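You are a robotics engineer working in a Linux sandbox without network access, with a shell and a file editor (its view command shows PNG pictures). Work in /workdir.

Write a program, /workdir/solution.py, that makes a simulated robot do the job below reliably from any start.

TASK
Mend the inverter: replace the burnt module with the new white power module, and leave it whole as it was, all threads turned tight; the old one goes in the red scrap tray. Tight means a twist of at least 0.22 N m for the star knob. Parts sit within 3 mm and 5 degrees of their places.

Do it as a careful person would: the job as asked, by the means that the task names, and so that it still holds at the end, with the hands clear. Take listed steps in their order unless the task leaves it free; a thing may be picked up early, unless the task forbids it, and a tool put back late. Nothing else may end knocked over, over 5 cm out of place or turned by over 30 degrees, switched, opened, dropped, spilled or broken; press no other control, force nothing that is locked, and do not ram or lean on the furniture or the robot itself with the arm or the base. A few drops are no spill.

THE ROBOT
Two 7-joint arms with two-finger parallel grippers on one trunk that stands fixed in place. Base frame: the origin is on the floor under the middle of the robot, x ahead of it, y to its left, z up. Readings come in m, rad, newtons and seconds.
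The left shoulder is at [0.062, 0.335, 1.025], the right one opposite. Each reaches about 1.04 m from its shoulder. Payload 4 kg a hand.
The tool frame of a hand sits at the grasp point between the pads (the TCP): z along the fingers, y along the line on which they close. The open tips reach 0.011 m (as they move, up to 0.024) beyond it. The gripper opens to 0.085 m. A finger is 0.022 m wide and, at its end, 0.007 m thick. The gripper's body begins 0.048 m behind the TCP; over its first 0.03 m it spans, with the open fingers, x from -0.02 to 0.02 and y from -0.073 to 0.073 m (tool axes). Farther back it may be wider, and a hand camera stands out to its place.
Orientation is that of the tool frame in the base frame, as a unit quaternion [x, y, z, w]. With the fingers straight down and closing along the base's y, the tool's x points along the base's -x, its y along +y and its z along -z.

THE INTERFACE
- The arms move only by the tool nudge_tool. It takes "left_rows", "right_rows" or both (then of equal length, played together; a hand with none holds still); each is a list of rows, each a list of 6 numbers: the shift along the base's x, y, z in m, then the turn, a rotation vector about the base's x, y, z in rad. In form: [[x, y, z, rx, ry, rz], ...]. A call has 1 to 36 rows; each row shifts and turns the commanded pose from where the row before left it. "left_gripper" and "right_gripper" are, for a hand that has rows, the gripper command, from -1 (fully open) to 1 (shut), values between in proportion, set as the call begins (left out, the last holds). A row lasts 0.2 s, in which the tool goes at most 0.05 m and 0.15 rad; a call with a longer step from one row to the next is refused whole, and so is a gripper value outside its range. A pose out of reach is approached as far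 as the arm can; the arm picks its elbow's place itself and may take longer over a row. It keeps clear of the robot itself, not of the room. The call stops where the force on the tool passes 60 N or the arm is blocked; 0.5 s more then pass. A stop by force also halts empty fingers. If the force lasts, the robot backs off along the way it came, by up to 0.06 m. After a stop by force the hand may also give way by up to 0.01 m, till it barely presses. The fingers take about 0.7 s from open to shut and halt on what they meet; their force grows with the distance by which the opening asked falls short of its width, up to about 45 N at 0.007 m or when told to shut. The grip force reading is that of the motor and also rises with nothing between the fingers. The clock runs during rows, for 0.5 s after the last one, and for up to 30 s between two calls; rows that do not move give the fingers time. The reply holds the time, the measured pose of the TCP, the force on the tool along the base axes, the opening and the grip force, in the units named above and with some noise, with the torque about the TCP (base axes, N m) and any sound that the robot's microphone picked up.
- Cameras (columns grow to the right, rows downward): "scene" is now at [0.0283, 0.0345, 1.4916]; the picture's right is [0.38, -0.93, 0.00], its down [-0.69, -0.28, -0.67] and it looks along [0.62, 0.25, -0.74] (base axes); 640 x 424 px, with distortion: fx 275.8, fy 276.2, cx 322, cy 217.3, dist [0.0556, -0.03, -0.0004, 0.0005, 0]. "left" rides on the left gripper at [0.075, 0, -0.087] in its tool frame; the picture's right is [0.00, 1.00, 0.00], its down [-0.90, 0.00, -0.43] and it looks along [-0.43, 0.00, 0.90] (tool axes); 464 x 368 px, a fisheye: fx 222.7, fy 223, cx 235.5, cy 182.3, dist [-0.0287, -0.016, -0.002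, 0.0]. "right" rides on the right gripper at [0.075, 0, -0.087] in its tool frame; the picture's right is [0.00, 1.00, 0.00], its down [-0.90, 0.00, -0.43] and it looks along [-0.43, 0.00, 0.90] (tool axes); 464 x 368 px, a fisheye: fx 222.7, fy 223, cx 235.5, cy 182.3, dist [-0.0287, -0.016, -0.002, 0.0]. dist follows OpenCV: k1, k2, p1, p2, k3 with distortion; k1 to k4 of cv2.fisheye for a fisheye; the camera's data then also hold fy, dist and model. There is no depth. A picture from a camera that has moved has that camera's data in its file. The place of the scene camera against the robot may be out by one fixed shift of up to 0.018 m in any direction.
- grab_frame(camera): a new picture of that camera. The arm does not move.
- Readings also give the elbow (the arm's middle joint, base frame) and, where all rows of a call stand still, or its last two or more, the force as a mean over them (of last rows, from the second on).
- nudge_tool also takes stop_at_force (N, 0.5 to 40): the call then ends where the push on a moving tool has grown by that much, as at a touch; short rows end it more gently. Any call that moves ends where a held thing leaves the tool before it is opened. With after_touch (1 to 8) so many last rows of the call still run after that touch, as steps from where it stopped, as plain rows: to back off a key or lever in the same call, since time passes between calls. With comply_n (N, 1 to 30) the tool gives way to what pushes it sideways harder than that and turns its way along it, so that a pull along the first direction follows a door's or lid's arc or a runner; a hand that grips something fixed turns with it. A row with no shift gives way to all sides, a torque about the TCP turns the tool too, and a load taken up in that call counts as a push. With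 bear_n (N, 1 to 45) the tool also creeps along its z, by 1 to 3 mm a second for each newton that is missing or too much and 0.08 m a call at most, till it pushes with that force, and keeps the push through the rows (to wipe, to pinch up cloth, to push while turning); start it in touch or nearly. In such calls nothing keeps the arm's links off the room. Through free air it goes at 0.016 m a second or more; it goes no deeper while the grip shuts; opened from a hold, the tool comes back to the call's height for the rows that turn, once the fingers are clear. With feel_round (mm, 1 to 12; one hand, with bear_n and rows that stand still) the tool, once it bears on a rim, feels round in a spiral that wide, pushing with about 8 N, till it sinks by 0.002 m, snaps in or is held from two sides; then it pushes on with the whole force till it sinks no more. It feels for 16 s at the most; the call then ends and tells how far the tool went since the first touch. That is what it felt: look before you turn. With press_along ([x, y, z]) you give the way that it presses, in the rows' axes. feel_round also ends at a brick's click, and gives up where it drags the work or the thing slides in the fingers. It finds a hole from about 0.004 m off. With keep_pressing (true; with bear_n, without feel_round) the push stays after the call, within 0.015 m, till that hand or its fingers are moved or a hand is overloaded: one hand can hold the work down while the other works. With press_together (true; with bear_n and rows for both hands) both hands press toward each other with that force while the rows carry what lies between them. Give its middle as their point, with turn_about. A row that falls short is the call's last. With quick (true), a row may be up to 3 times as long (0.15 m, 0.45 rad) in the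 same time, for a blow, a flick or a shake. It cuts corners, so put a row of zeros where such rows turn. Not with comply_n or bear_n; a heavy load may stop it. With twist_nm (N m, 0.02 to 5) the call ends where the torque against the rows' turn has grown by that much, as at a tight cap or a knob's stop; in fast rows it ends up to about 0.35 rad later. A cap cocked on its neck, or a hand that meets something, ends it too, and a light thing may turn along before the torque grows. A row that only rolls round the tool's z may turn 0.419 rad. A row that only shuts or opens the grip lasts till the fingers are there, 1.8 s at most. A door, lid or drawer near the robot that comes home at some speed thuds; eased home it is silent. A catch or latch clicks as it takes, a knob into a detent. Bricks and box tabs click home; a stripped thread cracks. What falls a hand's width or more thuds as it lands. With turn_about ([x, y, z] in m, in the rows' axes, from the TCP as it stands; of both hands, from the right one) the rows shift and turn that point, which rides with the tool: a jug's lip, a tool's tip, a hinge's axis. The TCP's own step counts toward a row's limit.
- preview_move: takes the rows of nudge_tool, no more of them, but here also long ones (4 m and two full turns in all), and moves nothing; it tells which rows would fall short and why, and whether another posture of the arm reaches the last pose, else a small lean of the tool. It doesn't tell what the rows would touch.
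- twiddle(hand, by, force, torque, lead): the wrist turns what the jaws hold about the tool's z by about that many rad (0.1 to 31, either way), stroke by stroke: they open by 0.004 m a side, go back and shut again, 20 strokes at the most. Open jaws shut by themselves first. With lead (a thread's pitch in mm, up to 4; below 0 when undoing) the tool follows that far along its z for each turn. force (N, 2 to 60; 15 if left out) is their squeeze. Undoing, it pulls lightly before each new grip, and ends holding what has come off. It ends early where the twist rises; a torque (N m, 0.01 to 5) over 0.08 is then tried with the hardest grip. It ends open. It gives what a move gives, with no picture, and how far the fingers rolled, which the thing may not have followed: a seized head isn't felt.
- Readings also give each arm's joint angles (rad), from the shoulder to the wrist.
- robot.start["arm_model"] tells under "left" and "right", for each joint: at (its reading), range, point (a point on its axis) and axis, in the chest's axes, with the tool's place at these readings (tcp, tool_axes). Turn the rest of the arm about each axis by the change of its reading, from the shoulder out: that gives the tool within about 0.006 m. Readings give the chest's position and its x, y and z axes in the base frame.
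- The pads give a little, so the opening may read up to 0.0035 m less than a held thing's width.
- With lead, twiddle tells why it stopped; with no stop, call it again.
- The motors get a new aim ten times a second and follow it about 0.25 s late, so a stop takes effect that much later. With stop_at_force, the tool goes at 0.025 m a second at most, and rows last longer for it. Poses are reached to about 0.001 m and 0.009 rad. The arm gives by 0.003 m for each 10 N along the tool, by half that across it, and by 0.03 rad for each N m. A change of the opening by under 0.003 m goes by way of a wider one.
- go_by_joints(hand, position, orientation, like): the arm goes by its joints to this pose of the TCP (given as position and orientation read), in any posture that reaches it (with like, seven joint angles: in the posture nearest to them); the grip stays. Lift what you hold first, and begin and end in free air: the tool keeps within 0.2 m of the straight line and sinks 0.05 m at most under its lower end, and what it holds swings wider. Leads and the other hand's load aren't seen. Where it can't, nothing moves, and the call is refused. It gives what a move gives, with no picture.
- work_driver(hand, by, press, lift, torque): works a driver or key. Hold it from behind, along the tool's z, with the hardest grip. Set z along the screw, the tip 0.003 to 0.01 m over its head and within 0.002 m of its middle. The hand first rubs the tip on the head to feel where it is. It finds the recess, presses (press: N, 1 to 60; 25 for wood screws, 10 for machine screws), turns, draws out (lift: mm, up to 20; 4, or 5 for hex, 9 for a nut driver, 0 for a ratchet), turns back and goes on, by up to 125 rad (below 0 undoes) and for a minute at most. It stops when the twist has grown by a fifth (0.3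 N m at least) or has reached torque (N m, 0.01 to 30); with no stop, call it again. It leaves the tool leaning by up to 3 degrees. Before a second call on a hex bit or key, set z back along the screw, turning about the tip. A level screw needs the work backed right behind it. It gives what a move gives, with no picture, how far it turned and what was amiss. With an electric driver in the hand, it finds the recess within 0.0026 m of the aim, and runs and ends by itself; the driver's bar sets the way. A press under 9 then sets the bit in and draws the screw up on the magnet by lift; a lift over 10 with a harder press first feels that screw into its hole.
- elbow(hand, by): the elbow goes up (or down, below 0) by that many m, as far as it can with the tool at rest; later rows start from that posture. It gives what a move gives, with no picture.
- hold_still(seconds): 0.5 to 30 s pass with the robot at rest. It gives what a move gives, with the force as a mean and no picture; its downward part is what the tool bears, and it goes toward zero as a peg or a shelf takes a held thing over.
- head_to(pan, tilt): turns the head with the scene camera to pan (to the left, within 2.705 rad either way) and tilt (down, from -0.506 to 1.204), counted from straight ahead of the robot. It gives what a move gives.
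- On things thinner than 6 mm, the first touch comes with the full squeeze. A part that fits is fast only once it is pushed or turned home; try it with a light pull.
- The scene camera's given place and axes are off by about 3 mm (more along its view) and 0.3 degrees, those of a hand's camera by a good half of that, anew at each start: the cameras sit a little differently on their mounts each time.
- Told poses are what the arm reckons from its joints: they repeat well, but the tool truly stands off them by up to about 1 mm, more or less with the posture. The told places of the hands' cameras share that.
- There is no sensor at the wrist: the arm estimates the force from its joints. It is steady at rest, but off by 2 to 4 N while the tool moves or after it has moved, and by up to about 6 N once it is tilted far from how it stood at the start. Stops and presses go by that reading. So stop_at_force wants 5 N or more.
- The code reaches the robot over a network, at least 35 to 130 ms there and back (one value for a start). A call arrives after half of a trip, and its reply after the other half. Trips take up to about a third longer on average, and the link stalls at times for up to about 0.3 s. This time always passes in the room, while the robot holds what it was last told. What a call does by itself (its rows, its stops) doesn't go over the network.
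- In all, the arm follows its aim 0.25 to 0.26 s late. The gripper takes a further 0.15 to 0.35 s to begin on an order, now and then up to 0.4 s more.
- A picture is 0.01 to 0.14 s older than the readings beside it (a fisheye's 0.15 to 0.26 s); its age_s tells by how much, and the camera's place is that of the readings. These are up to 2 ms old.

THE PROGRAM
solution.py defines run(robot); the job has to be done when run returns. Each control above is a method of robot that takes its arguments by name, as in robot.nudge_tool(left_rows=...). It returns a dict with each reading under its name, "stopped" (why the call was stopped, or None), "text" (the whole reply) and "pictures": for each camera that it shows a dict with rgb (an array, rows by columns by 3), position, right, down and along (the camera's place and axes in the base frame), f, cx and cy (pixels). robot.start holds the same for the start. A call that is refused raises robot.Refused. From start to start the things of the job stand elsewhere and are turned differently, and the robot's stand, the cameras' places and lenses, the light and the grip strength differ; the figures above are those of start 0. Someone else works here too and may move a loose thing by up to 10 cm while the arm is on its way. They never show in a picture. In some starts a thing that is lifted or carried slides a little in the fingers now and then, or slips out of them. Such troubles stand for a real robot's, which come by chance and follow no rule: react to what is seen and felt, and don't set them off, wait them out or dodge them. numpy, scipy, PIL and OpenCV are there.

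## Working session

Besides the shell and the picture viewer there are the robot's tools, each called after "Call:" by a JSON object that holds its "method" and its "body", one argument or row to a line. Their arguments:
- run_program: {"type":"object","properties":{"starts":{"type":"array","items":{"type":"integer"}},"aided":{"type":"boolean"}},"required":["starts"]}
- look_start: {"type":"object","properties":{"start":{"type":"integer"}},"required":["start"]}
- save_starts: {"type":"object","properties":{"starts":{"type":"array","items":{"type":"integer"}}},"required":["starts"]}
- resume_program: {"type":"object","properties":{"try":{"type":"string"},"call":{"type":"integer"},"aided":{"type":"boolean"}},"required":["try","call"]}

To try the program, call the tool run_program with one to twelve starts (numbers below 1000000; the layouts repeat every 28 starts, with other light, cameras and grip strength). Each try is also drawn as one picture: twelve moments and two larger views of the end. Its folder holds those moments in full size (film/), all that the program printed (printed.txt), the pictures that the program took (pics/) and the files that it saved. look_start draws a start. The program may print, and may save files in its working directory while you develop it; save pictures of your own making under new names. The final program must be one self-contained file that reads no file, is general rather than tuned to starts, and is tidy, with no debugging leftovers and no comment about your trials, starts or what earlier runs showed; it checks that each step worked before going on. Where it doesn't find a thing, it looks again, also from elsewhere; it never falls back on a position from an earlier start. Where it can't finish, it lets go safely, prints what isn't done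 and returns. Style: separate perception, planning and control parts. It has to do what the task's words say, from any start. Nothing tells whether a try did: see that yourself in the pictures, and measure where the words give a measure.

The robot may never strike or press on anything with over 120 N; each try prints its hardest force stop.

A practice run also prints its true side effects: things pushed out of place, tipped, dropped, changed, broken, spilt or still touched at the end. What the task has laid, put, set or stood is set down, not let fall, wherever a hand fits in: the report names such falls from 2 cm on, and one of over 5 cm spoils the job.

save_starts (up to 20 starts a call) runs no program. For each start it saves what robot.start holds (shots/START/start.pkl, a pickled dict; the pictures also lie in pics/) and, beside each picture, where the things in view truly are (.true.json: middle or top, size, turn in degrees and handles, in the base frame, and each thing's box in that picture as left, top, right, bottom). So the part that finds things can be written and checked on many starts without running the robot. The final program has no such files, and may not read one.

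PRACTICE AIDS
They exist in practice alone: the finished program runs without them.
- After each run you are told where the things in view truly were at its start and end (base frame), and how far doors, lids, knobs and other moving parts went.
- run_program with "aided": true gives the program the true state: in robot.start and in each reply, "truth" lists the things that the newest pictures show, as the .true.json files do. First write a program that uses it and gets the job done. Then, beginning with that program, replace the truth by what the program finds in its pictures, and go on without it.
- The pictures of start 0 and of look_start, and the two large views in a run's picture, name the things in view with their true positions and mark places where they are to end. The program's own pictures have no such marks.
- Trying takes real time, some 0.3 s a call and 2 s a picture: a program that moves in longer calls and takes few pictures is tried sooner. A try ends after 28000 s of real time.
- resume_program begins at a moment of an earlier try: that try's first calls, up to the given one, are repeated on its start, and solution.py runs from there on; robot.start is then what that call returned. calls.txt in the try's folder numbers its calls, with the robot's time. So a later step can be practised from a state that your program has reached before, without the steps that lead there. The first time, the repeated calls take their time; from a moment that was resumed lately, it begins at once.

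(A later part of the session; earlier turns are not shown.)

```bash
cd /workdir; cut -c1-260 runs/015_start0/log.txt | head -150
```

```text
== do survey
1 t3 nudge_tool right_rows=9x sum [ -39.8 -345.3   25.6] 0.0 -> [ 456.3  430.3 1042.9] yaw -0.1 tilt 0.0 w 0.0851 F [-1.0, -1.5, -0.2] Tz 0.03 j7 -2.602  
2 t4 nudge_tool left_rows=1x sum [0. 0. 0.] 0.0 left_gripper=-1.0 -> [ 456.3  430.3 1042.9] yaw -0.1 tilt 0.0 w 0.0851 F [-0.9, -1.7, -0.1] Tz 0.02 j7 -2.602  
3 PIC white [0.665, 0.371] 0.783 y-90.0 t0; white [0.522, 0.328] 0.74 y-31.0 t0; blue [0.665, 0.335] 0.805 y-90.0 t0; orange [0.665, 0.335] 0.783 y-90.0 t0; burnt [0.665, 0.299] 0.783 y-90.0 t0; finned [0.665, 0.335] 0.74 y-90.0 t0
      search guard [662.4 339.3 790.7] yaw 89.5 tilt 0.0 moved [ -47.9   25.   110.7   -0.     0.  1561.4] vis 1.00 conf 0.89 ref 0.00 
      search guard [662.3 339.1 790.6] yaw 89.6 tilt 0.0 moved [  -5.9   42.1   60.6   -0.     0.  1564. ] vis 1.00 conf 0.89 ref 0.00 
      search guard [662.1 339.  790.8] yaw 89.6 tilt 0.0 moved [  35.9   59.2   10.8   -0.     0.  1564.1] vis 1.00 conf 0.89 ref 0.00 
      search guard [661.8 338.9 791.1] yaw 89.6 tilt 0.0 moved [  77.7   76.3  -38.9   -0.     0.  1563.5] vis 1.00 conf 0.90 ref 0.00 
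      search guard [661.6 338.8 791.3] yaw 89.6 tilt 0.0 moved [ 119.5   93.4  -88.7   -0.     0.  1563.8] vis 1.00 conf 0.89 ref 0.00 
4 t9 go_by_joints hand=left position=[0.57 0.29 1.02] like=[ 0.2  0.8  0.4  1.1 -0.3  1.3 -1.4] orientation=[ 0.71  0.71 -0.    0.  ] -> [ 572.8  292.9 1019.8] yaw -90.1 tilt 0.1 w 0.0851 F [-0.4, -0.7, -0.5] Tz 0.07 j7 -1.396  
5 PIC white [0.665, 0.371] 0.783 y-90.0 t0; white [0.522, 0.328] 0.74 y-31.0 t0; blue [0.665, 0.335] 0.805 y-90.0 t0; orange [0.665, 0.335] 0.783 y-90.0 t0; burnt [0.665, 0.299] 0.783 y-90.0 t0; finned [0.665, 0.335] 0.74 y-90.0 t0; red [0.681, 0.162] 0.74 y-1
      search guard [666.2 336.6 782.8] yaw 90.0 tilt 0.0 moved [ 4.3 -2.2 -8.3 -0.  -0.   6.9] vis 1.00 conf 0.98 ref 0.00 
6 t13 nudge_tool left_rows=16x sum [ 93.4  43.7 -57. ] 84.4 -> [666.  337.6 963. ] yaw -5.4 tilt 0.2 w 0.0851 F [2.4, 0.2, -0.4] Tz 0.08 j7 -2.686  
7 PIC white [0.665, 0.371] 0.783 y-90.0 t0; white [0.522, 0.328] 0.74 y-31.0 t0; blue [0.665, 0.335] 0.805 y-90.0 t0; orange [0.665, 0.335] 0.783 y-90.0 t0; burnt [0.665, 0.299] 0.783 y-90.0 t0; finned [0.665, 0.335] 0.74 y-90.0 t0; red [0.681, 0.162] 0.74 y-1
8 t19 nudge_tool left_rows=25x sum [ 0.1 -0.5 -0.1] -172.1 -> [666.5 337.8 962.7] yaw -177.6 tilt 0.1 w 0.0851 F [0.1, -1.0, -0.5] Tz 0.16 j7 0.072  
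9 PIC white [0.665, 0.371] 0.783 y-90.0 t0; white [0.522, 0.328] 0.74 y-31.0 t0; blue [0.665, 0.335] 0.805 y-90.0 t0; orange [0.665, 0.335] 0.783 y-90.0 t0; burnt [0.665, 0.299] 0.783 y-90.0 t0; finned [0.665, 0.335] 0.74 y-90.0 t0; red [0.681, 0.162] 0.74 y-1
10 t22 nudge_tool left_rows=14x sum [-0.2 -0.6  0.1] 87.7 -> [665.9 336.1 963. ] yaw -90.0 tilt 0.1 w 0.0851 F [1.8, -1.4, 0.1] Tz 0.05 j7 -1.323  
11 PIC white [0.665, 0.371] 0.783 y-90.0 t0; white [0.522, 0.328] 0.74 y-31.0 t0; blue [0.665, 0.335] 0.805 y-90.0 t0; orange [0.665, 0.335] 0.783 y-90.0 t0; burnt [0.665, 0.299] 0.783 y-90.0 t0; finned [0.665, 0.335] 0.74 y-90.0 t0; red [0.681, 0.162] 0.74 y-
12 t24 nudge_tool left_rows=7x sum [  0.1   0.3 -70.1] 0.0 -> [666.1 336.1 893.4] yaw -90.2 tilt 0.1 w 0.0851 F [0.1, -0.9, -0.6] Tz -0.01 j7 -1.288  
13 PIC white [0.665, 0.371] 0.783 y-90.0 t0; white [0.522, 0.328] 0.74 y-31.0 t0; blue [0.665, 0.335] 0.805 y-90.0 t0; orange [0.665, 0.335] 0.783 y-90.0 t0; burnt [0.665, 0.299] 0.783 y-90.0 t0; finned [0.665, 0.335] 0.74 y-90.0 t0; red [0.681, 0.162] 0.74 y-
      search guard [665.6 336.3 782.3] yaw -90.1 tilt 0.0 moved [-0.6 -0.4 -0.5 -0.  -0.  -1.8] vis 1.00 conf 0.97 ref 0.00 
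      calibrate guard [664.9 333.4 781.9] yaw -90.0 tilt 0.0 moved [-0.8 -2.9 -0.4 -0.  -0.   1.2] vis 1.00 conf 0.95 ref 0.00 [-0.0021 -0.0004  0.0004  0.0034 -0.0027 -0.0003]
      search scrap tray [680.9 158.8 738.9] yaw 32.5 tilt 0.0 moved [  16.  -174.6   -0.     0.    -0.  2138.7] vis 0.99 conf 0.85 ref 0.02 
      search new module [520.8 326.6 738.9] yaw 58.9 tilt 0.0 moved [-144.    -6.8    0.     0.     0.  2600.1] vis 1.00 conf 0.89 ref 0.00 
== do take_off_guard
== close_on guard
14 t31 nudge_tool left_rows=1x sum [0. 0. 0.] 0.0 left_gripper=-1.0 -> [666.  336.3 893.2] yaw -90.2 tilt 0.1 w 0.0851 F [0.4, -0.8, -0.9] Tz -0.08 j7 -1.288  
15 t32 nudge_tool left_rows=4x sum [-1.3 -3.   1.5] 0.0 -> [665.2 333.6 894.4] yaw -90.2 tilt 0.1 w 0.0851 F [0.9, -0.4, -0.8] Tz -0.01 j7 -1.293  
16 PIC white [0.665, 0.371] 0.783 y-90.0 t0; white [0.522, 0.328] 0.74 y-31.0 t0; blue [0.665, 0.335] 0.805 y-90.0 t0; orange [0.665, 0.335] 0.783 y-90.0 t0; burnt [0.665, 0.299] 0.783 y-90.0 t0; finned [0.665, 0.335] 0.74 y-90.0 t0; red [0.681, 0.162] 0.74 y-
      fit_pose guard [665.1 333.8 781.9] yaw -90.1 tilt 0.0 moved [ 0.2  0.4  0.  -0.  -0.  -0.7] vis 1.00 conf 0.98 ref 0.00 
17 t34 nudge_tool left_rows=1x sum [0. 0. 0.] 0.0 left_gripper=-0.65 -> [665.  334.  894.5] yaw -90.0 tilt 0.3 w 0.0704 F [1.6, -1.0, -0.4] Tz 0.07 j7 -1.297  
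18 t36 nudge_tool left_rows=4x sum [  0.    0.3 -19.9] 0.0 -> [665.  333.9 874.9] yaw -90.0 tilt 0.2 w 0.0704 F [0.7, 0.1, 0.9] Tz 0.0 j7 -1.288  
19 t38 nudge_tool left_rows=8x sum [  0.    0.  -35.3] 0.0 stop_at_force=10 -> [665.3 333.9 839.4] yaw -90.0 tilt 0.3 w 0.0704 F [0.3, 0.1, 0.0] Tz 0.05 j7 -1.274  
20 t40 nudge_tool left_rows=1x sum [0. 0. 0.] 0.0 left_gripper=1 -> [665.3 333.8 839.4] yaw -90.0 tilt 0.3 w 0.0455 F [-0.1, -0.1, 0.2] Tz -0.1 j7 -1.274  
21 t41 nudge_tool left_rows=5x sum [ 0.  0. 20.] 0.0 stop_at_force=20 -> [665.  334.2 859.3] yaw -90.0 tilt 0.3 w 0.0455 F [0.6, -0.4, -1.6] Tz 0.02 j7 -1.283  ['heard: pop']
== park
22 t46 nudge_tool left_rows=18x sum [-105.1  219.5  -38.1] 0.0 -> [560.1 553.1 821.7] yaw -90.2 tilt 0.5 w 0.0455 F [2.9, -0.3, -0.2] Tz 0.02 j7 -0.805  
23 t48 nudge_tool left_rows=8x sum [  0.    0.  -37.3] 0.0 stop_at_force=7.0 -> [560.1 553.6 796.6] yaw -90.0 tilt 0.4 w 0.0455 F [0.0, -1.0, 2.2] Tz -0.13 j7 -0.791 stopped in row 8 (left hand): the force on the tool changed by as much as was asked; the comma
24 t49 nudge_tool left_rows=3x sum [  0.    0.  -12.2] 0.0 stop_at_force=7.0 -> [560.3 553.8 796.6] yaw -90.0 tilt 0.3 w 0.0455 F [-0.1, -1.7, 2.2] Tz -0.06 j7 -0.791 stopped in row 3 (left hand): the force on the tool changed by as much as was asked; the comm
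      set_down = 0.00019980434942479253 
25 t50 nudge_tool left_rows=1x sum [0. 0. 0.] 0.0 left_gripper=-0.65 -> [560.3 553.8 796.5] yaw -90.0 tilt 0.3 w 0.0707 F [-0.3, -1.9, 1.2] Tz -0.05 j7 -0.791  
26 t52 nudge_tool left_rows=7x sum [ 0.  0. 30.] 0.0 -> [559.6 553.8 825.9] yaw -90.0 tilt 0.4 w 0.0707 F [1.5, -1.3, 0.3] Tz 0.0 j7 -0.808  
== do take_off_knob
== close_on knob
27 t53 nudge_tool left_rows=1x sum [0. 0. 0.] 0.0 left_gripper=-1.0 -> [559.6 553.8 825.9] yaw -90.0 tilt 0.3 w 0.0851 F [1.6, -1.4, 0.5] Tz 0.01 j7 -0.808  
28 t57 nudge_tool left_rows=14x sum [ 104.8 -220.    57.3] -0.1 -> [664.5 333.8 883.5] yaw -89.8 tilt 0.5 w 0.0851 F [2.2, -0.5, 0.8] Tz 0.06 j7 -1.306  
29 PIC white [0.665, 0.371] 0.783 y-90.0 t0; white [0.522, 0.328] 0.74 y-31.0 t0; blue [0.665, 0.335] 0.805 y-90.0 t0; star [0.665, 0.335] 0.815 y-90.0 t0; orange [0.56, 0.555] 0.74 y-90.0 t0; burnt [0.665, 0.299] 0.783 y-90.0 t0; finned [0.665, 0.335] 0.74 y-
      fit_pose heat sink [664.9 333.4 738.9] yaw -90.0 tilt 0.0 moved [-0.2 -0.4  0.  -0.   0.   2.2] vis 0.71 conf 0.99 ref 0.00 
      fit_pose knob [664.9 333.7 813.9] yaw -89.9 tilt 0.0 moved [-0.   0.3 -0.  -0.   0.   0.6] vis 1.00 conf 0.54 ref 0.00 
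      fit_pose knob [664.9 333.7 813.9] yaw -89.9 tilt 0.0 moved [  -0.     0.3   -0.    -0.     0.  -261.5] vis 1.00 conf 0.54 ref 0.00 
      fit_pose knob [664.5 333.4 813.9] yaw -59.2 tilt 0.0 moved [-0.4 -0.   0.  -0.  -0.  12.6] vis 1.00 conf 0.09 ref 0.12 
      fit_pose knob [664.9 333.6 813.9] yaw -30.6 tilt 0.0 moved [ -0.    0.2  -0.   -0.   -0.  251.1] vis 1.00 conf 0.55 ref 0.00 
30 t59 nudge_tool left_rows=1x sum [0. 0. 0.] 0.0 left_gripper=-0.27 -> [664.5 333.8 883.6] yaw -89.8 tilt 0.5 w 0.0544 F [2.3, -0.8, 1.0] Tz 0.01 j7 -1.306  
31 t60 nudge_tool left_rows=4x sum [ 0.1 -0.2 -5.3] -0.6 -> [664.9 333.3 878.4] yaw -90.3 tilt 0.4 w 0.0544 F [0.6, -0.2, 0.1] Tz 0.03 j7 -1.29  
32 t61 nudge_tool left_rows=1x sum [-0.   0.2 -0. ] -0.2 -> [664.4 333.9 878.3] yaw -90.6 tilt 0.3 w 0.0544 F [1.4, -0.7, 1.1] Tz 0.07 j7 -1.29  
33 t62 nudge_tool left_rows=1x sum [ 0.3 -0.2  0.1] 0.0 -> [664.5 334.  878.7] yaw -90.6 tilt 0.3 w 0.0544 F [1.2, -0.7, 0.4] Tz -0.01 j7 -1.29  
34 t62 nudge_tool left_rows=1x sum [ 0.2 -0.2 -0.2] 0.0 -> [664.8 333.2 877.7] yaw -90.6 tilt 0.3 w 0.0544 F [0.8, -1.2, 1.1] Tz -0.09 j7 -1.292  
35 t64 nudge_tool left_rows=7x sum [  0.    0.  -34.3] 0.0 stop_at_force=10 -> [664.8 333.6 843.4] yaw -90.6 tilt 0.3 w 0.0544 F [2.9, -3.2, 1.2] Tz 0.08 j7 -1.276  
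36 t66 nudge_tool left_rows=1x sum [0. 0. 0.] 0.0 left_gripper=1 -> [665.2 333.4 844.4] yaw -90.6 tilt 0.3 w 0.032 F [5.1, -2.4, 1.3] Tz 0.05 j7 -1.271  
37 t72 nudge_tool left_rows=30x sum [0. 0. 0.] 28.6 bear_n=15 twist_nm=1.0 -> [665.7 333.7 844.3] yaw -62.1 tilt 0.5 w 0.032 F [-3.2, -0.2, 16.0] Tz 0.01 j7 -1.714  
38 t145 twiddle hand=left by=-31 lead=-1.25 force=15 -> [664.9 334.1 848.5] yaw 7.7 tilt 0.7 w 0.0468 F [0.5, -1.1, -0.5] Tz -0.02 j7 -2.876  ['fingers rolled: -13.788', 'strokes: 5']
39 t217 twiddle hand=left by=-31 lead=-1.25 force=15 -> [665.1 334.3 851.3] yaw 7.6 tilt 0.3 w 0.0475 F [2.1, -1.7, 0.6] Tz 0.0 j7 -2.883  ['fingers rolled: -12.566', 'strokes: 5']
40 t286 twiddle hand=left by=-31 lead=-1.25 force=15 -> [664.8 334.2 859.5] yaw 8.0 tilt 0.4 w 0.032 F [1.2, -1.6, -0.7] Tz -0.04 j7 -2.897 it has come off its thread and is still held ['fingers rolled: -12.566', 'strokes: 5', 'stopped: it has come off its thr
41 t287 nudge_tool left_rows=1x sum [0. 0. 0.] 0.0 left_gripper=1 -> [664.7 334.2 859.3] yaw 8.0 tilt 0.4 w 0.032 F [0.9, -2.0, -0.3] Tz 0.01 j7 -2.897  
42 t288 nudge_tool left_rows=5x sum [ 0.  0. 20.] 0.0 stop_at_force=20 -> [665.6 334.1 880.2] yaw 8.0 tilt 0.4 w 0.032 F [1.1, 0.1, 0.3] Tz -0.09 j7 -2.911  
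== park
43 t292 nudge_tool left_rows=13x sum [  5.3 174.1 -85.1] 0.0 -> [670.4 507.6 794.4] yaw 8.0 tilt 0.3 w 0.032 F [0.1, 0.0, 1.1] Tz 0.03 j7 -2.649  
44 t294 nudge_tool left_rows=8x sum [  0.   0. -37.] 0.0 stop_at_force=7.0 -> [671.4 508.4 772.5] yaw 8.0 tilt 0.5 w 0.032 F [-0.7, -2.0, 1.8] Tz -0.07 j7 -2.642 stopped in row 7 (left hand): the force on the tool changed by as much as was asked; the commanded
45 t295 nudge_tool left_rows=4x sum [  0.    0.  -15.1] 0.0 stop_at_force=7.0 -> [671.3 508.3 772.5] yaw 8.0 tilt 0.5 w 0.032 F [-0.1, -1.9, 0.7] Tz 0.03 j7 -2.642 stopped in row 3 (left hand): the force on the tool changed by as much as was asked; the command
      set_down = 0.003102055291648309 
46 t296 nudge_tool left_rows=1x sum [0. 0. 0.] 0.0 left_gripper=-0.27 -> [671.4 508.3 772.4] yaw 8.0 tilt 0.5 w 0.0536 F [0.3, -2.1, 0.4] Tz 0.05 j7 -2.642  
47 t298 nudge_tool left_rows=7x sum [ 0.  0. 30.] 0.0 -> [670.2 508.4 802.6] yaw 8.0 tilt 0.5 w 0.0536 F [1.4, -1.8, -0.9] Tz -0.19 j7 -2.653  
== do take_off_bar
== close_on clamp bar
48 t300 nudge_tool left_rows=1x sum [0. 0. 0.] 0.0 left_gripper=-1.0 -> [670.2 508.3 802.7] yaw 8.0 tilt 0.5 w 0.0851 F [1.2, -1.8, -0.3] Tz -0.06 j7 -2.653  
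49 t304 nudge_tool left_rows=20x sum [  -6.4 -174.9   81.4] -98.0 -> [664.5 333.2 883.7] yaw -90.0 tilt 0.0 w 0.0851 F [1.1, -0.7, 1.6] Tz 0.07 j7 -1.393  
50 PIC white [0.665, 0.371] 0.783 y-90.0 t0; white [0.522, 0.328] 0.74 y-31.0 t0; blue [0.665, 0.335] 0.805 y-90.0 t0; star [0.671, 0.509] 0.74 y8.0 t0; orange [0.56, 0.555] 0.74 y-90.0 t0; burnt [0.665, 0.299] 0.783 y-90.0 t0; finned [0.665, 0.335] 0.74 y-90.
      fit_pose heat sink [664.7 333.7 738.9] yaw -90.0 tilt 0.0 moved [-0.1  0.3  0.  -0.   0.  -0.6] vis 0.74 conf 0.96 ref 0.00 
      fit_pose clamp bar [664.8 333.8 803.9] yaw -89.9 tilt 0.0 moved [ 0.   0.1  0.  -0.  -0.   1. ] vis 1.00 conf 0.98 ref 0.01 
51 t306 nudge_tool left_rows=1x sum [0. 0. 0.] 0.0 left_gripper=0.06 -> [664.4 333.2 883.5] yaw -89.9 tilt 0.0 w 0.0403 F [1.4, -0.8, 2.1] Tz 0.14 j7 -1.393  
52 t308 nudge_tool left_rows=4x sum [  0.1   0.5 -17.6] 0.0 -> [664.1 332.9 866.4] yaw -89.9 tilt 0.0 w 0.0403 F [1.4, -1.1, 0.7] Tz -0.01 j7 -1.388  
53 t308 nudge_tool left_rows=1x sum [ 0.4  0.6 -0.1] -0.0 -> [664.9 334.5 866.7] yaw -89.9 tilt 0.0 w 0.0403 F [0.8, -1.0, -0.3] Tz 0.05 j7 -1.384  
54 t309 nudge_tool left_rows=1x sum [-0.1 -0.4 -0.3] -0.0 -> [665.1 333.6 865.3] yaw -89.9 tilt 0.0 w 0.0403 F [0.8, -0.4, 0.5] Tz 0.13 j7 -1.386  
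55 t310 nudge_tool left_rows=1x sum [-0.2  0.1  0.5] -0.0 -> [664.3 333.  866.4] yaw -89.9 tilt 0.0 w 0.0403 F [1.3, 0.3, 0.7] Tz -0.02 j7 -1.388  
56 t311 nudge_tool left_rows=1x sum [ 0.3  0.5 -0.1] -0.0 -> [664.7 334.5 866.6] yaw -89.9 tilt 0.0 w 0.0403 F [0.5, -0.7, 0.2] Tz -0.03 j7 -1.386  
57 t313 nudge_tool left_rows=8x sum [  0.    0.  -35.4] 0.0 stop_at_force=10 -> [664.5 334.  830.9] yaw -89.9 tilt 0.2 w 0.0403 F [0.9, -0.2, 2.6] Tz 0.07 j7 -1.374  
58 t314 nudge_tool left_rows=1x sum [0. 0. 0.] 0.0 left_gripper=1 -> [664.5 334.1 830.9] yaw -89.9 tilt 0.0 w 0.02 F [0.5, -0.2, 2.3] Tz 0.07 j7 -1.374  
59 t316 nudge_tool left_rows=5x sum [ 0.  0. 20.] 0.0 stop_at_force=20 -> [664.3 334.1 851.6] yaw -89.9 tilt 0.0 w 0.02 F [0.0, -0.3, -1.8] Tz -0.17 j7 -1.381  
== park
60 t319 nudge_tool left_rows=13x sum [-120.  -145.5  -59.9] 0.1 -> [544.9 188.5 790.9] yaw -89.9 tilt 0.0 w 0.02 F [2.0, -1.3, 0.3] Tz -0.03 j7 -1.59  
61 t321 nudge_tool left_rows=8x sum [  0.   0. -37.] 0.0 stop_at_force=7.0 -> [544.6 188.7 765.9] yaw -89.9 tilt 0.2 w 0.02 F [0.5, -1.0, 2.5] Tz 0.16 j7 -1.578 stopped in row 8 (left hand): the force on the tool changed by as much as was asked; the commanded 
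62 t322 nudge_tool left_rows=3x sum [  0.   0. -12.] 0.0 stop_at_force=7.0 -> [544.7 188.7 765.9] yaw -89.9 tilt 0.0 w 0.02 F [1.3, -0.9, 2.5] Tz 0.07 j7 -1.576 stopped in row 3 (left hand): the force on the tool changed by as much as was asked; the commanded 
      set_down = 5.5173322688339965e-08 
63 t324 nudge_tool left_rows=1x sum [0. 0. 0.] 0.0 left_gripper=0.06 -> [544.7 188.7 765.9] yaw -89.9 tilt 0.2 w 0.0403 F [1.1, -1.1, 2.4] Tz 0.07 j7 -1.576  
64 t325 nudge_tool left_rows=7x sum [ 0.  0. 30.] 0.0 -> [545.  188.2 795.7] yaw -89.9 tilt 0.0 w 0.0403 F [-0.1, -0.8, -1.5] Tz 0.02 j7 -1.592  
== do find_burnt_module
65 t327 nudge_tool left_rows=1x sum [0. 0. 0.] 0.0 left_gripper=-1.0 -> [545.  188.3 795.7] yaw -89.9 tilt 0.0 w 0.0851 F [0.1, -0.8, -1.7] Tz -0.03 j7 -1.592  
66 t330 nudge_tool left_rows=14x sum [120. 145.  88.] -0.1 -> [664.3 333.5 884. ] yaw -89.9 tilt 0.0 w 0.0851 F [0.3, -1.8, 0.5] Tz -0.05 j7 -1.384  
67 PIC white [0.665, 0.371] 0.783 y-90.0 t0; white [0.522, 0.328] 0.74 y-31.0 t0; blue [0.545, 0.189] 0.74 y-90.0 t0; star [0.671, 0.509] 0.74 y8.0 t0; orange [0.56, 0.555] 0.74 y-90.0 t0; burnt [0.665, 0.299] 0.783 y-90.0 t0; finned [0.665, 0.335] 0.74 y-90.0
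      fit_pose heat sink [664.7 333.4 738.9] yaw -90.0 tilt 0.0 moved [-0.1 -0.3  0.  -0.   0.  -0.7] vis 0.75 conf 0.98 ref 0.00 
== do scrap_burnt_module
== close_on burnt module
68 t331 nudge_tool left_rows=1x sum [0. 0. 0.] 0.0 left_gripper=-1.0 -> [664.2 333.4 884.2] yaw -89.9 tilt 0.0 w 0.0851 F [0.3, -1.5, 0.3] Tz 0.05 j7 -1.384  
69 t333 nudge_tool left_rows=4x sum [ 0.1 -0.2 -0.1] -0.1 -> [664.2 333.4 884.1] yaw -89.9 tilt 0.0 w 0.0851 F [0.3, -1.5, -0.2] Tz 0.07 j7 -1.384  
70 PIC white [0.665, 0.371] 0.783 y-90.0 t0; white [0.522, 0.328] 0.74 y-31.0 t0; blue [0.545, 0.189] 0.74 y-90.0 t0; star [0.671, 0.509] 0.74 y8.0 t0; orange [0.56, 0.555] 0.74 y-90.0 t0; burnt [0.665, 0.299] 0.783 y-90.0 t0; finned [0.665, 0.335] 0.74 y-90.0
      fit_pose heat sink [664.9 333.5 738.9] yaw -90.0 tilt 0.0 moved [ 0.2  0.1  0.  -0.   0.   0.5] vis 0.75 conf 0.97 ref 0.00 
      fit_pose burnt module [664.8 297.5 781.9] yaw 0.2 tilt 0.0 moved [-0.  -0.   0.  -0.   0.   4.3] vis 0.82 conf 0.51 ref 0.13 
71 t335 nudge_tool left_rows=1x sum [0. 0. 0.] 0.0 left_gripper=-0.55 -> [664.2 333.4 884.1] yaw -89.9 tilt 0.0 w 0.0664 F [0.2, -1.4, -0.2] Tz 0.05 j7 -1.384  
72 t336 nudge_tool left_rows=6x sum [  0.4 -35.9 -36. ] 0.2 -> [665.  297.4 847.2] yaw -89.9 tilt 0.2 w 0.0664 F [1.3, -0.5, 2.2] Tz -0.04 j7 -1.433  
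73 t338 nudge_tool left_rows=7x sum [  0.    0.  -34.3] 0.0 stop_at_force=10 -> [665.3 297.4 812.8] yaw -89.9 tilt 0.2 w 0.0664 F [1.2, 0.9, 2.1] Tz -0.02 j7 -1.422  
74 t340 nudge_tool left_rows=1x sum [0. 0. 0.] 0.0 left_gripper=1 -> [665.  297.3 813.5] yaw -89.9 tilt 0.0 w 0.05 F [1.2, 0.2, 1.8] Tz -0.04 j7 -1.422  
75 t342 nudge_tool left_rows=5x sum [ 0.  0. 20.] 0.0 stop_at_force=20 -> [665.3 297.3 833.4] yaw -89.9 tilt 0.0 w 0.05 F [1.1, -0.9, -1.4] Tz 0.07 j7 -1.429  
76 t345 nudge_tool left_rows=11x sum [  15.7 -138.8   11.2] -57.8 -> [681.2 157.8 844.8] yaw -147.5 tilt 0.1 w 0.05 F [0.3, -0.7, -0.9] Tz -0.04 j7 -0.775  
77 PIC white [0.665, 0.371] 0.783 y-90.0 t0; white [0.522, 0.328] 0.74 y-31.0 t0; blue [0.545, 0.189] 0.74 y-90.0 t0; orange [0.56, 0.555] 0.74 y-90.0 t0; burnt [0.682, 0.159] 0.814 y-148.0 t0; red [0.681, 0.162] 0.74 y-147.0 t0; finned [0.665, 0.335] 0.74 y-9
      fit_pose scrap tray [680.7 159.8 738.9] yaw 32.8 tilt 0.0 moved [-0.2  1.1  0.   0.  -0.   5.9] vis 0.67 conf 0.99 ref 0.00 
78 t347 nudge_tool left_rows=6x sum [ -0.5   1.5 -45.2] 0.2 -> [681.1 159.7 799.1] yaw -147.4 tilt 0.1 w 0.05 F [-1.4, -2.1, 3.1] Tz 0.1 j7 -0.768  
79 t349 nudge_tool left_rows=8x sum [  0.    0.  -36.6] 0.0 stop_at_force=7.0 -> [680.8 159.4 774.6] yaw -147.4 tilt 0.1 w 0.05 F [-1.1, -1.6, 2.0] Tz 0.08 j7 -0.766 stopped in row 7 (left hand): the force on the tool changed by as much as was asked; the comma
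80 t350 nudge_tool left_rows=3x sum [  0.    0.  -12.1] 0.0 stop_at_force=7.0 -> [681.9 159.2 774.6] yaw -147.4 tilt 0.1 w 0.05 F [-1.5, -0.4, 2.3] Tz 0.02 j7 -0.766 stopped in row 3 (left hand): the force on the tool changed by as much as was asked; the comma
      set_down = 0.00010009160650492621 
81 t352 nudge_tool left_rows=1x sum [0. 0. 0.] 0.0 left_gripper=-0.55 -> [680.6 159.8 774.6] yaw -147.4 tilt 0.1 w 0.0661 F [-0.8, -0.8, 1.2] Tz -0.02 j7 -0.766  
82 t354 nudge_tool left_rows=7x sum [ 0.  0. 30.] 0.0 -> [680.5 159.2 804.5] yaw -147.4 tilt 0.0 w 0.0661 F [0.9, 0.4, -1.3] Tz -0.09 j7 -0.77  
== do fit_new_module
== close_on new module
83 t355 nudge_tool left_rows=1x sum [0. 0. 0.] 0.0 left_gripper=-1.0 -> [680.4 159.2 804.4] yaw -147.4 tilt 0.0 w 0.0848 F [1.1, 0.8, -1.2] Tz -0.08 j7 -0.77  
84 t358 nudge_tool left_rows=12x sum [-161.1  167.4   20.3] -63.7 -> [519.8 327.  825.1] yaw 148.8 tilt 0.1 w 0.0848 F [1.2, -1.5, -0.7] Tz 0.11 j7 0.403  
85 PIC white [0.665, 0.371] 0.783 y-90.0 t0; white [0.522, 0.328] 0.74 y-31.0 t0; blue [0.545, 0.189] 0.74 y-90.0 t0; star [0.671, 0.509] 0.74 y8.0 t0; orange [0.56, 0.555] 0.74 y-90.0 t0; burnt [0.682, 0.16] 0.744 y-148.0 t0; finned [0.665, 0.335] 0.74 y-90.0
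      fit_pose new module [521.7 326.9 738.9] yaw 58.9 tilt 0.0 moved [0.8 0.3 0.  0.  0.  0.2] vis 1.00 conf 0.98 ref 0.00 
86 t360 nudge_tool left_rows=1x sum [0. 0. 0.] 0.0 left_gripper=-0.55 -> [519.8 327.  824.8] yaw 148.9 tilt 0.1 w 0.0661 F [1.6, -1.0, -0.6] Tz -0.02 j7 0.403  
87 t362 nudge_tool left_rows=5x sum [  1.4   0.1 -20.1] 0.1 -> [520.9 327.1 804.7] yaw 148.9 tilt 0.0 w 0.0661 F [0.4, -1.2, 1.4] Tz 0.07 j7 0.398  
88 t362 nudge_tool left_rows=1x sum [ 0.5 -0.1  0.1] 0.0 -> [521.1 327.  805. ] yaw 148.9 tilt 0.1 w 0.0661 F [0.3, -1.4, 1.3] Tz 0.08 j7 0.398  
89 t363 nudge_tool left_rows=1x sum [ 0.3 -0.1 -0. ] 0.0 -> [521.8 326.3 805.3] yaw 148.9 tilt 0.1 w 0.0661 F [0.1, -1.1, 1.3] Tz 0.05 j7 0.396  
90 t364 nudge_tool left_rows=1x sum [-0.1  0.3 -0.2] 0.0 -> [521.6 326.3 805.1] yaw 148.9 tilt 0.1 w 0.0661 F [0.1, -1.4, 1.5] Tz 0.08 j7 0.396  
91 t365 nudge_tool left_rows=1x sum [ 0.   0.3 -0.1] 0.0 -> [522.3 327.4 805.2] yaw 148.8 tilt 0.6 w 0.0661 F [0.3, -0.9, 1.3] Tz -0.08 j7 0.412  
92 t367 nudge_tool left_rows=8x sum [  0.    0.  -35.3] 0.0 stop_at_force=10 -> [522.  327.8 768.9] yaw 148.9 tilt 0.7 w 0.0661 F [0.1, -1.1, 1.9] Tz 0.05 j7 0.401  
93 t369 nudge_tool left_rows=1x sum [0. 0. 0.] 0.0 left_gripper=1 -> [522.3 327.9 769.5] yaw 148.9 tilt 0.6 w 0.05 F [0.0, -1.0, 0.9] Tz -0.06 j7 0.4  
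94 t370 nudge_tool left_rows=5x sum [ 0.  0. 20.] 0.0 stop_at_force=20 -> [521.8 327.  790. ] yaw 148.9 tilt 0.6 w 0.05 F [1.9, -1.6, -0.4] Tz 0.04 j7 0.405  
== fit_in
95 PIC white [0.665, 0.371] 0.783 y-90.0 t0; white [0.522, 0.327] 0.76 y-31.0 t0; blue [0.545, 0.189] 0.74 y-90.0 t0; star [0.671, 0.509] 0.74 y8.0 t0; orange [0.56, 0.555] 0.74 y-90.0 t0; burnt [0.682, 0.16] 0.744 y-148.0 t0; finned [0.665, 0.335] 0.74 y-90.0
      fit_pose new module [521.4 326.2 760.3] yaw 58.7 tilt 1.4 moved [-0.2 -0.6  0.9  7.6 23.1 -4.9] vis 0.73 conf 0.96 ref 0.00 
      check_load = True [ 0.1  0.6 29.7] yaw -89.8 tilt 1.4
96 t376 nudge_tool left_rows=23x sum [142.8   6.1  94.5] 121.0 -> [664.3 333.5 883.6] yaw -90.2 tilt 0.3 w 0.05 F [-0.1, -2.6, 0.8] Tz -0.02 j7 -1.384  
97 PIC white [0.665, 0.371] 0.783 y-90.0 t0; white [0.664, 0.333] 0.854 y90.0 t0; blue [0.545, 0.189] 0.74 y-90.0 t0; star [0.671, 0.509] 0.74 y8.0 t0; orange [0.56, 0.555] 0.74 y-90.0 t0; burnt [0.682, 0.16] 0.744 y-148.0 t0; finned [0.665, 0.335] 0.74 y-90.0
      fit_pose heat sink [664.8 333.9 738.9] yaw -90.0 tilt 0.0 moved [-0.1  0.4 -0.  -0.   0.  -0.7] vis 0.51 conf 1.00 ref 0.00 
      fit_pose new module [664.9 335.6 857.4] yaw 179.8 tilt 1.2 moved [-0.1  2.   3.5  5.6 -0.6  3.7] vis 0.73 conf 0.56 ref 0.02 
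      check_load = False [ 2.1  0.5 26.2] yaw -90.0 tilt 1.1
PRINT fit new module: it has shifted in the hand; trying again
== recover
== park
98 t380 nudge_tool left_rows=16x sum [  9.6 257.3 -93.7] -0.1 -> [674.2 591.2 790.5] yaw -90.2 tilt 1.2 w 0.05 F [0.1, -2.1, 0.4] Tz -0.03 j7 -1.025  
99 t382 nudge_tool left_rows=8x sum [  0.    0.  -37.4] 0.0 stop_at_force=7.0 -> [675.2 591.5 770.2] yaw -90.2 tilt 1.2 w 0.05 F [-1.3, -1.2, 2.1] Tz -0.1 j7 -1.023 stopped in row 7 (left hand): the force on the tool changed by as much as was asked; the comman
```

```bash
cd /workdir && wc -l dev/p*.py && cat dev/p1_geometry.py
```

```text
  225 dev/p1_geometry.py
  323 dev/p2_perception.py
  133 dev/p3_planning.py
  130 dev/p4_control.py
  414 dev/p5_job.py
   62 dev/p9_dev.py
 1287 total
"""Mend the inverter: swap the burnt power module for the new one and put all back together.

The file has five parts: geometry, perception, planning, control and the job itself.
All lengths are in m and all angles in rad. A pose is a 4 x 4 matrix in the base frame.
"""
from dataclasses import dataclass, field

import cv2
import numpy as np
from scipy import ndimage
from scipy.optimize import least_squares
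from scipy.spatial.transform import Rotation

# ======================================================================================
# Geometry: poses, and the shapes of the parts and of the hand
# ======================================================================================

X, Y, Z = np.eye(3)


def pose(position=(0, 0, 0), turn=(0, 0, 0)):
    """The pose with this position and this rotation vector."""
    result = np.eye(4)
    result[:3, :3] = cv2.Rodrigues(np.array(turn, float))[0]
    result[:3, 3] = position
    return result


def inverse(frame):
    return np.linalg.inv(frame)


def apply(frame, points):
    return np.asarray(points) @ frame[:3, :3].T + frame[:3, 3]


def stepped(frame, step):
    """The pose shifted by step[:3] and turned about its own origin by step[3:], in base axes."""
    result = pose(turn=step[3:]) @ frame
    result[:3, 3] = frame[:3, 3] + step[:3]
    return result


def step_between(first, second):
    turn = Rotation.from_matrix(second[:3, :3] @ first[:3, :3].T).as_rotvec()
    return np.r_[second[:3, 3] - first[:3, 3], turn]


def raised(frame, height):
    return pose(height * Z) @ frame


def yaw_of(frame):
    return np.arctan2(frame[1, 0], frame[0, 0])


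def tilt_of(frame):
    return np.arccos(np.clip(frame[2, 2], -1, 1))


def distance(first, second):
    return np.linalg.norm(first[:3, 3] - second[:3, 3])


def wrapped(angle, period=2 * np.pi):
    return (angle + period / 2) % period - period / 2


def unit(vectors):
    return vectors / np.linalg.norm(vectors, axis=-1, keepdims=True)


def fingers_down(position, yaw):
    """The tool pose with the fingers straight down; at yaw 0 they close along the base's y."""
    return pose(position, yaw * Z) @ pose(turn=np.pi * Y)


class Prism:
    """A convex, counter-clockwise outline along the first two axes, drawn out along the third.

    One with a colour is matched against pictures ("any": by its edges alone); one without only
    hides things and takes room.
    """

    def __init__(self, outline, low, high, colour=None, axes=(X, Y, Z)):
        count = len(outline)
        bottom = np.column_stack([outline, np.full(count, low)]) @ axes
        top = np.column_stack([outline, np.full(count, high)]) @ axes
        sides = unit(np.cross(np.roll(bottom, -1, axis=0) - bottom, axes[2]))
        self.colour = colour
        self.corners = np.vstack([bottom, top])
        self.normals = np.vstack([sides, -axes[2], axes[2]])
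        self.offsets = np.r_[np.sum(sides * bottom, axis=1), -low, high]
        points, tangents, faces = [], [], []
        for i, j in zip(range(count), np.roll(range(count), -1)):
            for start, end, other in ((bottom[i], bottom[j], count), (top[i], top[j], count + 1),
                                      (bottom[j], top[j], j)):
                samples = int(np.linalg.norm(end - start) / 0.003 + 0.7)
                points += [start + (end - start) * (k + 0.5) / samples for k in range(samples)]
                tangents += [unit(end - start)] * samples
                faces += [(i, other)] * samples
        self.edge_points, self.edge_tangents, self.edge_faces = map(np.array, (points, tangents, faces))

    def rim(self, eye):
        """Points of the outline that is seen from the eye, and the way outward at each."""
        facing = (self.normals @ eye > self.offsets)[self.edge_faces]
        on_rim = facing[:, 0] != facing[:, 1]
        points = self.edge_points[on_rim]
        across = unit(np.cross(self.edge_tangents[on_rim], points - eye))
        outward = np.sum(across * (points - self.corners.mean(axis=0)), axis=1, keepdims=True)
        return points, across * np.sign(outward)

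    def gap(self, points):
        """About how far the points lie outside the prism (below 0: inside)."""
        return np.max(points @ self.normals.T - self.offsets, axis=-1)

    def hides(self, eye, points, margin):
        """Which of the lines from the eye to the points pass through the prism, grown by margin."""
        room = self.offsets + margin - self.normals @ eye
        rate = (points - eye) @ self.normals.T
        reach = room / np.where(np.abs(rate) < 1e-12, 1e-12, rate)
        enter = np.max(np.where(rate < 0, reach, 0), axis=1)
        leave = np.min(np.where(rate >= 0, reach, 1), axis=1)
        return np.maximum(enter, 0) < np.minimum(leave, 1)


def block(x, y, z, colour=None):
    """A box given by its spans along the three axes."""
    (x0, x1), (y0, y1) = sorted(x), sorted(y)
    return Prism([(x0, y0), (x1, y0), (x1, y1), (x0, y1)], *sorted(z), colour)


def slab(length, width, low, high, colour=None, x=0.0):
    return block((x - length / 2, x + length / 2), (-width / 2, width / 2), (low, high), colour)


def rod(radius, low, high, colour=None, x=0.0, y=0.0, sides=12):
    angles = np.arange(sides) * 2 * np.pi / sides
    return Prism(np.column_stack([x + radius * np.cos(angles), y + radius * np.sin(angles)]), low, high, colour)


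@dataclass(eq=False)
class Shape:
    """A rigid body: its origin is in the middle of its foot, and x runs along its length."""
    prisms: list
    size: tuple = (0, 0, 0)
    colour: str = None
    period: float = np.pi          # it looks the same after this turn about z

    @property
    def points(self):
        return np.vstack([prism.edge_points[::2] for prism in self.prisms])


PLATE = 0.043                      # heights above the foot of the heat sink
STUD_TOP = 0.087
SEATS = (-0.036, 0.036)            # places of the two modules along the heat sink

SINK = Shape([slab(0.1695, 0.0998, PLATE - 0.0002, PLATE, "pale"), slab(0.169, 0.099, 0, PLATE - 0.001),
              *[slab(0.0355, 0.0573, PLATE, PLATE + 0.0065, "dark", x) for x in SEATS],
              *[rod(0.003, PLATE, PLATE + 0.01, x=x, sides=6) for x in (-0.075, 0.075)],
              rod(0.004, PLATE, STUD_TOP, sides=6)], (0.17, 0.1, PLATE), "pale")
GUARD = Shape([slab(0.168, 0.046, 0.05, 0.065, "orange"),
               *[slab(0.016, 0.046, 0, 0.05, "orange", x) for x in (-0.076, 0.076)]],
              (0.168, 0.046, 0.065), "orange")
KNOB = Shape([rod(0.0142, 0.009, 0.023, "dark", sides=18), rod(0.008, 0, 0.009),
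              *[rod(0.0047, 0.009, 0.0225, "dark", 0.0128 * np.cos(a), 0.0128 * np.sin(a))
                for a in np.arange(6) * np.pi / 3]], (0.035, 0.032, 0.023), "dark", np.pi / 3)
BAR = Shape([slab(0.104, 0.02, 0, 0.01, "blue")], (0.104, 0.02, 0.01), "blue")
WHITE_MODULE, BURNT_MODULE = (
    Shape([slab(0.0495, 0.027, 0.002, 0.0217, colour), slab(0.0495, 0.027, 0.0218, 0.022, "any"),
           slab(0.05, 0.028, 0, 0.001), *[rod(0.003, 0.022, 0.025, x=x, sides=6) for x in (-0.018, 0.018)]],
          (0.05, 0.028, 0.022), colour) for colour in ("pale", "dark"))
TRAY = Shape([slab(0.0975, 0.0875, 0, 0.02, "red")], (0.1, 0.09, 0.022), "red")

SINK_NAME = "heat sink"


def tip_reach(opening):
    """How far the fingertips reach beyond the TCP: they swing on links."""
    return np.sqrt(0.0575 ** 2 - (opening / 2 - 0.0055) ** 2) - 0.033


def hand_shape(opening):
    """The gripper in its tool frame: the body, and each finger's pad, back and links."""
    inner, tip = opening / 2, tip_reach(opening)
    prisms = [block((-0.03, 0.03), (-0.04, 0.04), (-0.15, -0.056))]
    for side in (-1, 1):
        axes = (side * Y, Z, side * X)
        pad = [(inner, tip), (inner, tip - 0.0375), (inner + 0.007, tip - 0.0375), (inner + 0.007, tip)]
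        back = [(inner + 0.007, tip - 0.016), (inner + 0.007, tip - 0.045), (inner + 0.019, tip - 0.045),
                (inner + 0.014, tip - 0.018)]
        links = [(inner + 0.001, tip - 0.045), (0.006, -0.085), (0.075, -0.085), (inner + 0.03, tip - 0.047)]
        prisms += [Prism(outline, -half, half, None, axes)
                   for outline, half in ((pad, 0.011), (back, 0.011), (links, 0.02))]
    return Shape(prisms)


def pad_faces(opening):
    """The rubber faces of the two pads, which serve to calibrate the hand's camera."""
    inner, tip = opening / 2 - 0.0006, tip_reach(opening) - 0.0022
    prisms = []
    for side in (-1, 1):
        prisms += [block((-0.0096, 0.0096), (side * inner, side * (inner + 0.007)), (tip - 0.035, tip), "dark"),
                   block((0, 0.02), (side * inner, side * (inner + 0.02)), (tip - 0.06, tip - 0.004))]
    return Shape(prisms)


@dataclass(eq=False)
class Thing:
    name: str
    shape: Shape
    frame: np.ndarray

    def hides(self, eye, points, margin=0.0):
        local = inverse(self.frame)
        eye, points = apply(local, eye), apply(local, points)
        return np.any([prism.hides(eye, points, margin) for prism in self.shape.prisms], axis=0)

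    def gap(self, points):
        points = apply(inverse(self.frame), points)
        return np.min([prism.gap(points) for prism in self.shape.prisms], axis=0)

    def at(self, frame):
        return Thing(self.name, self.shape, frame)
```

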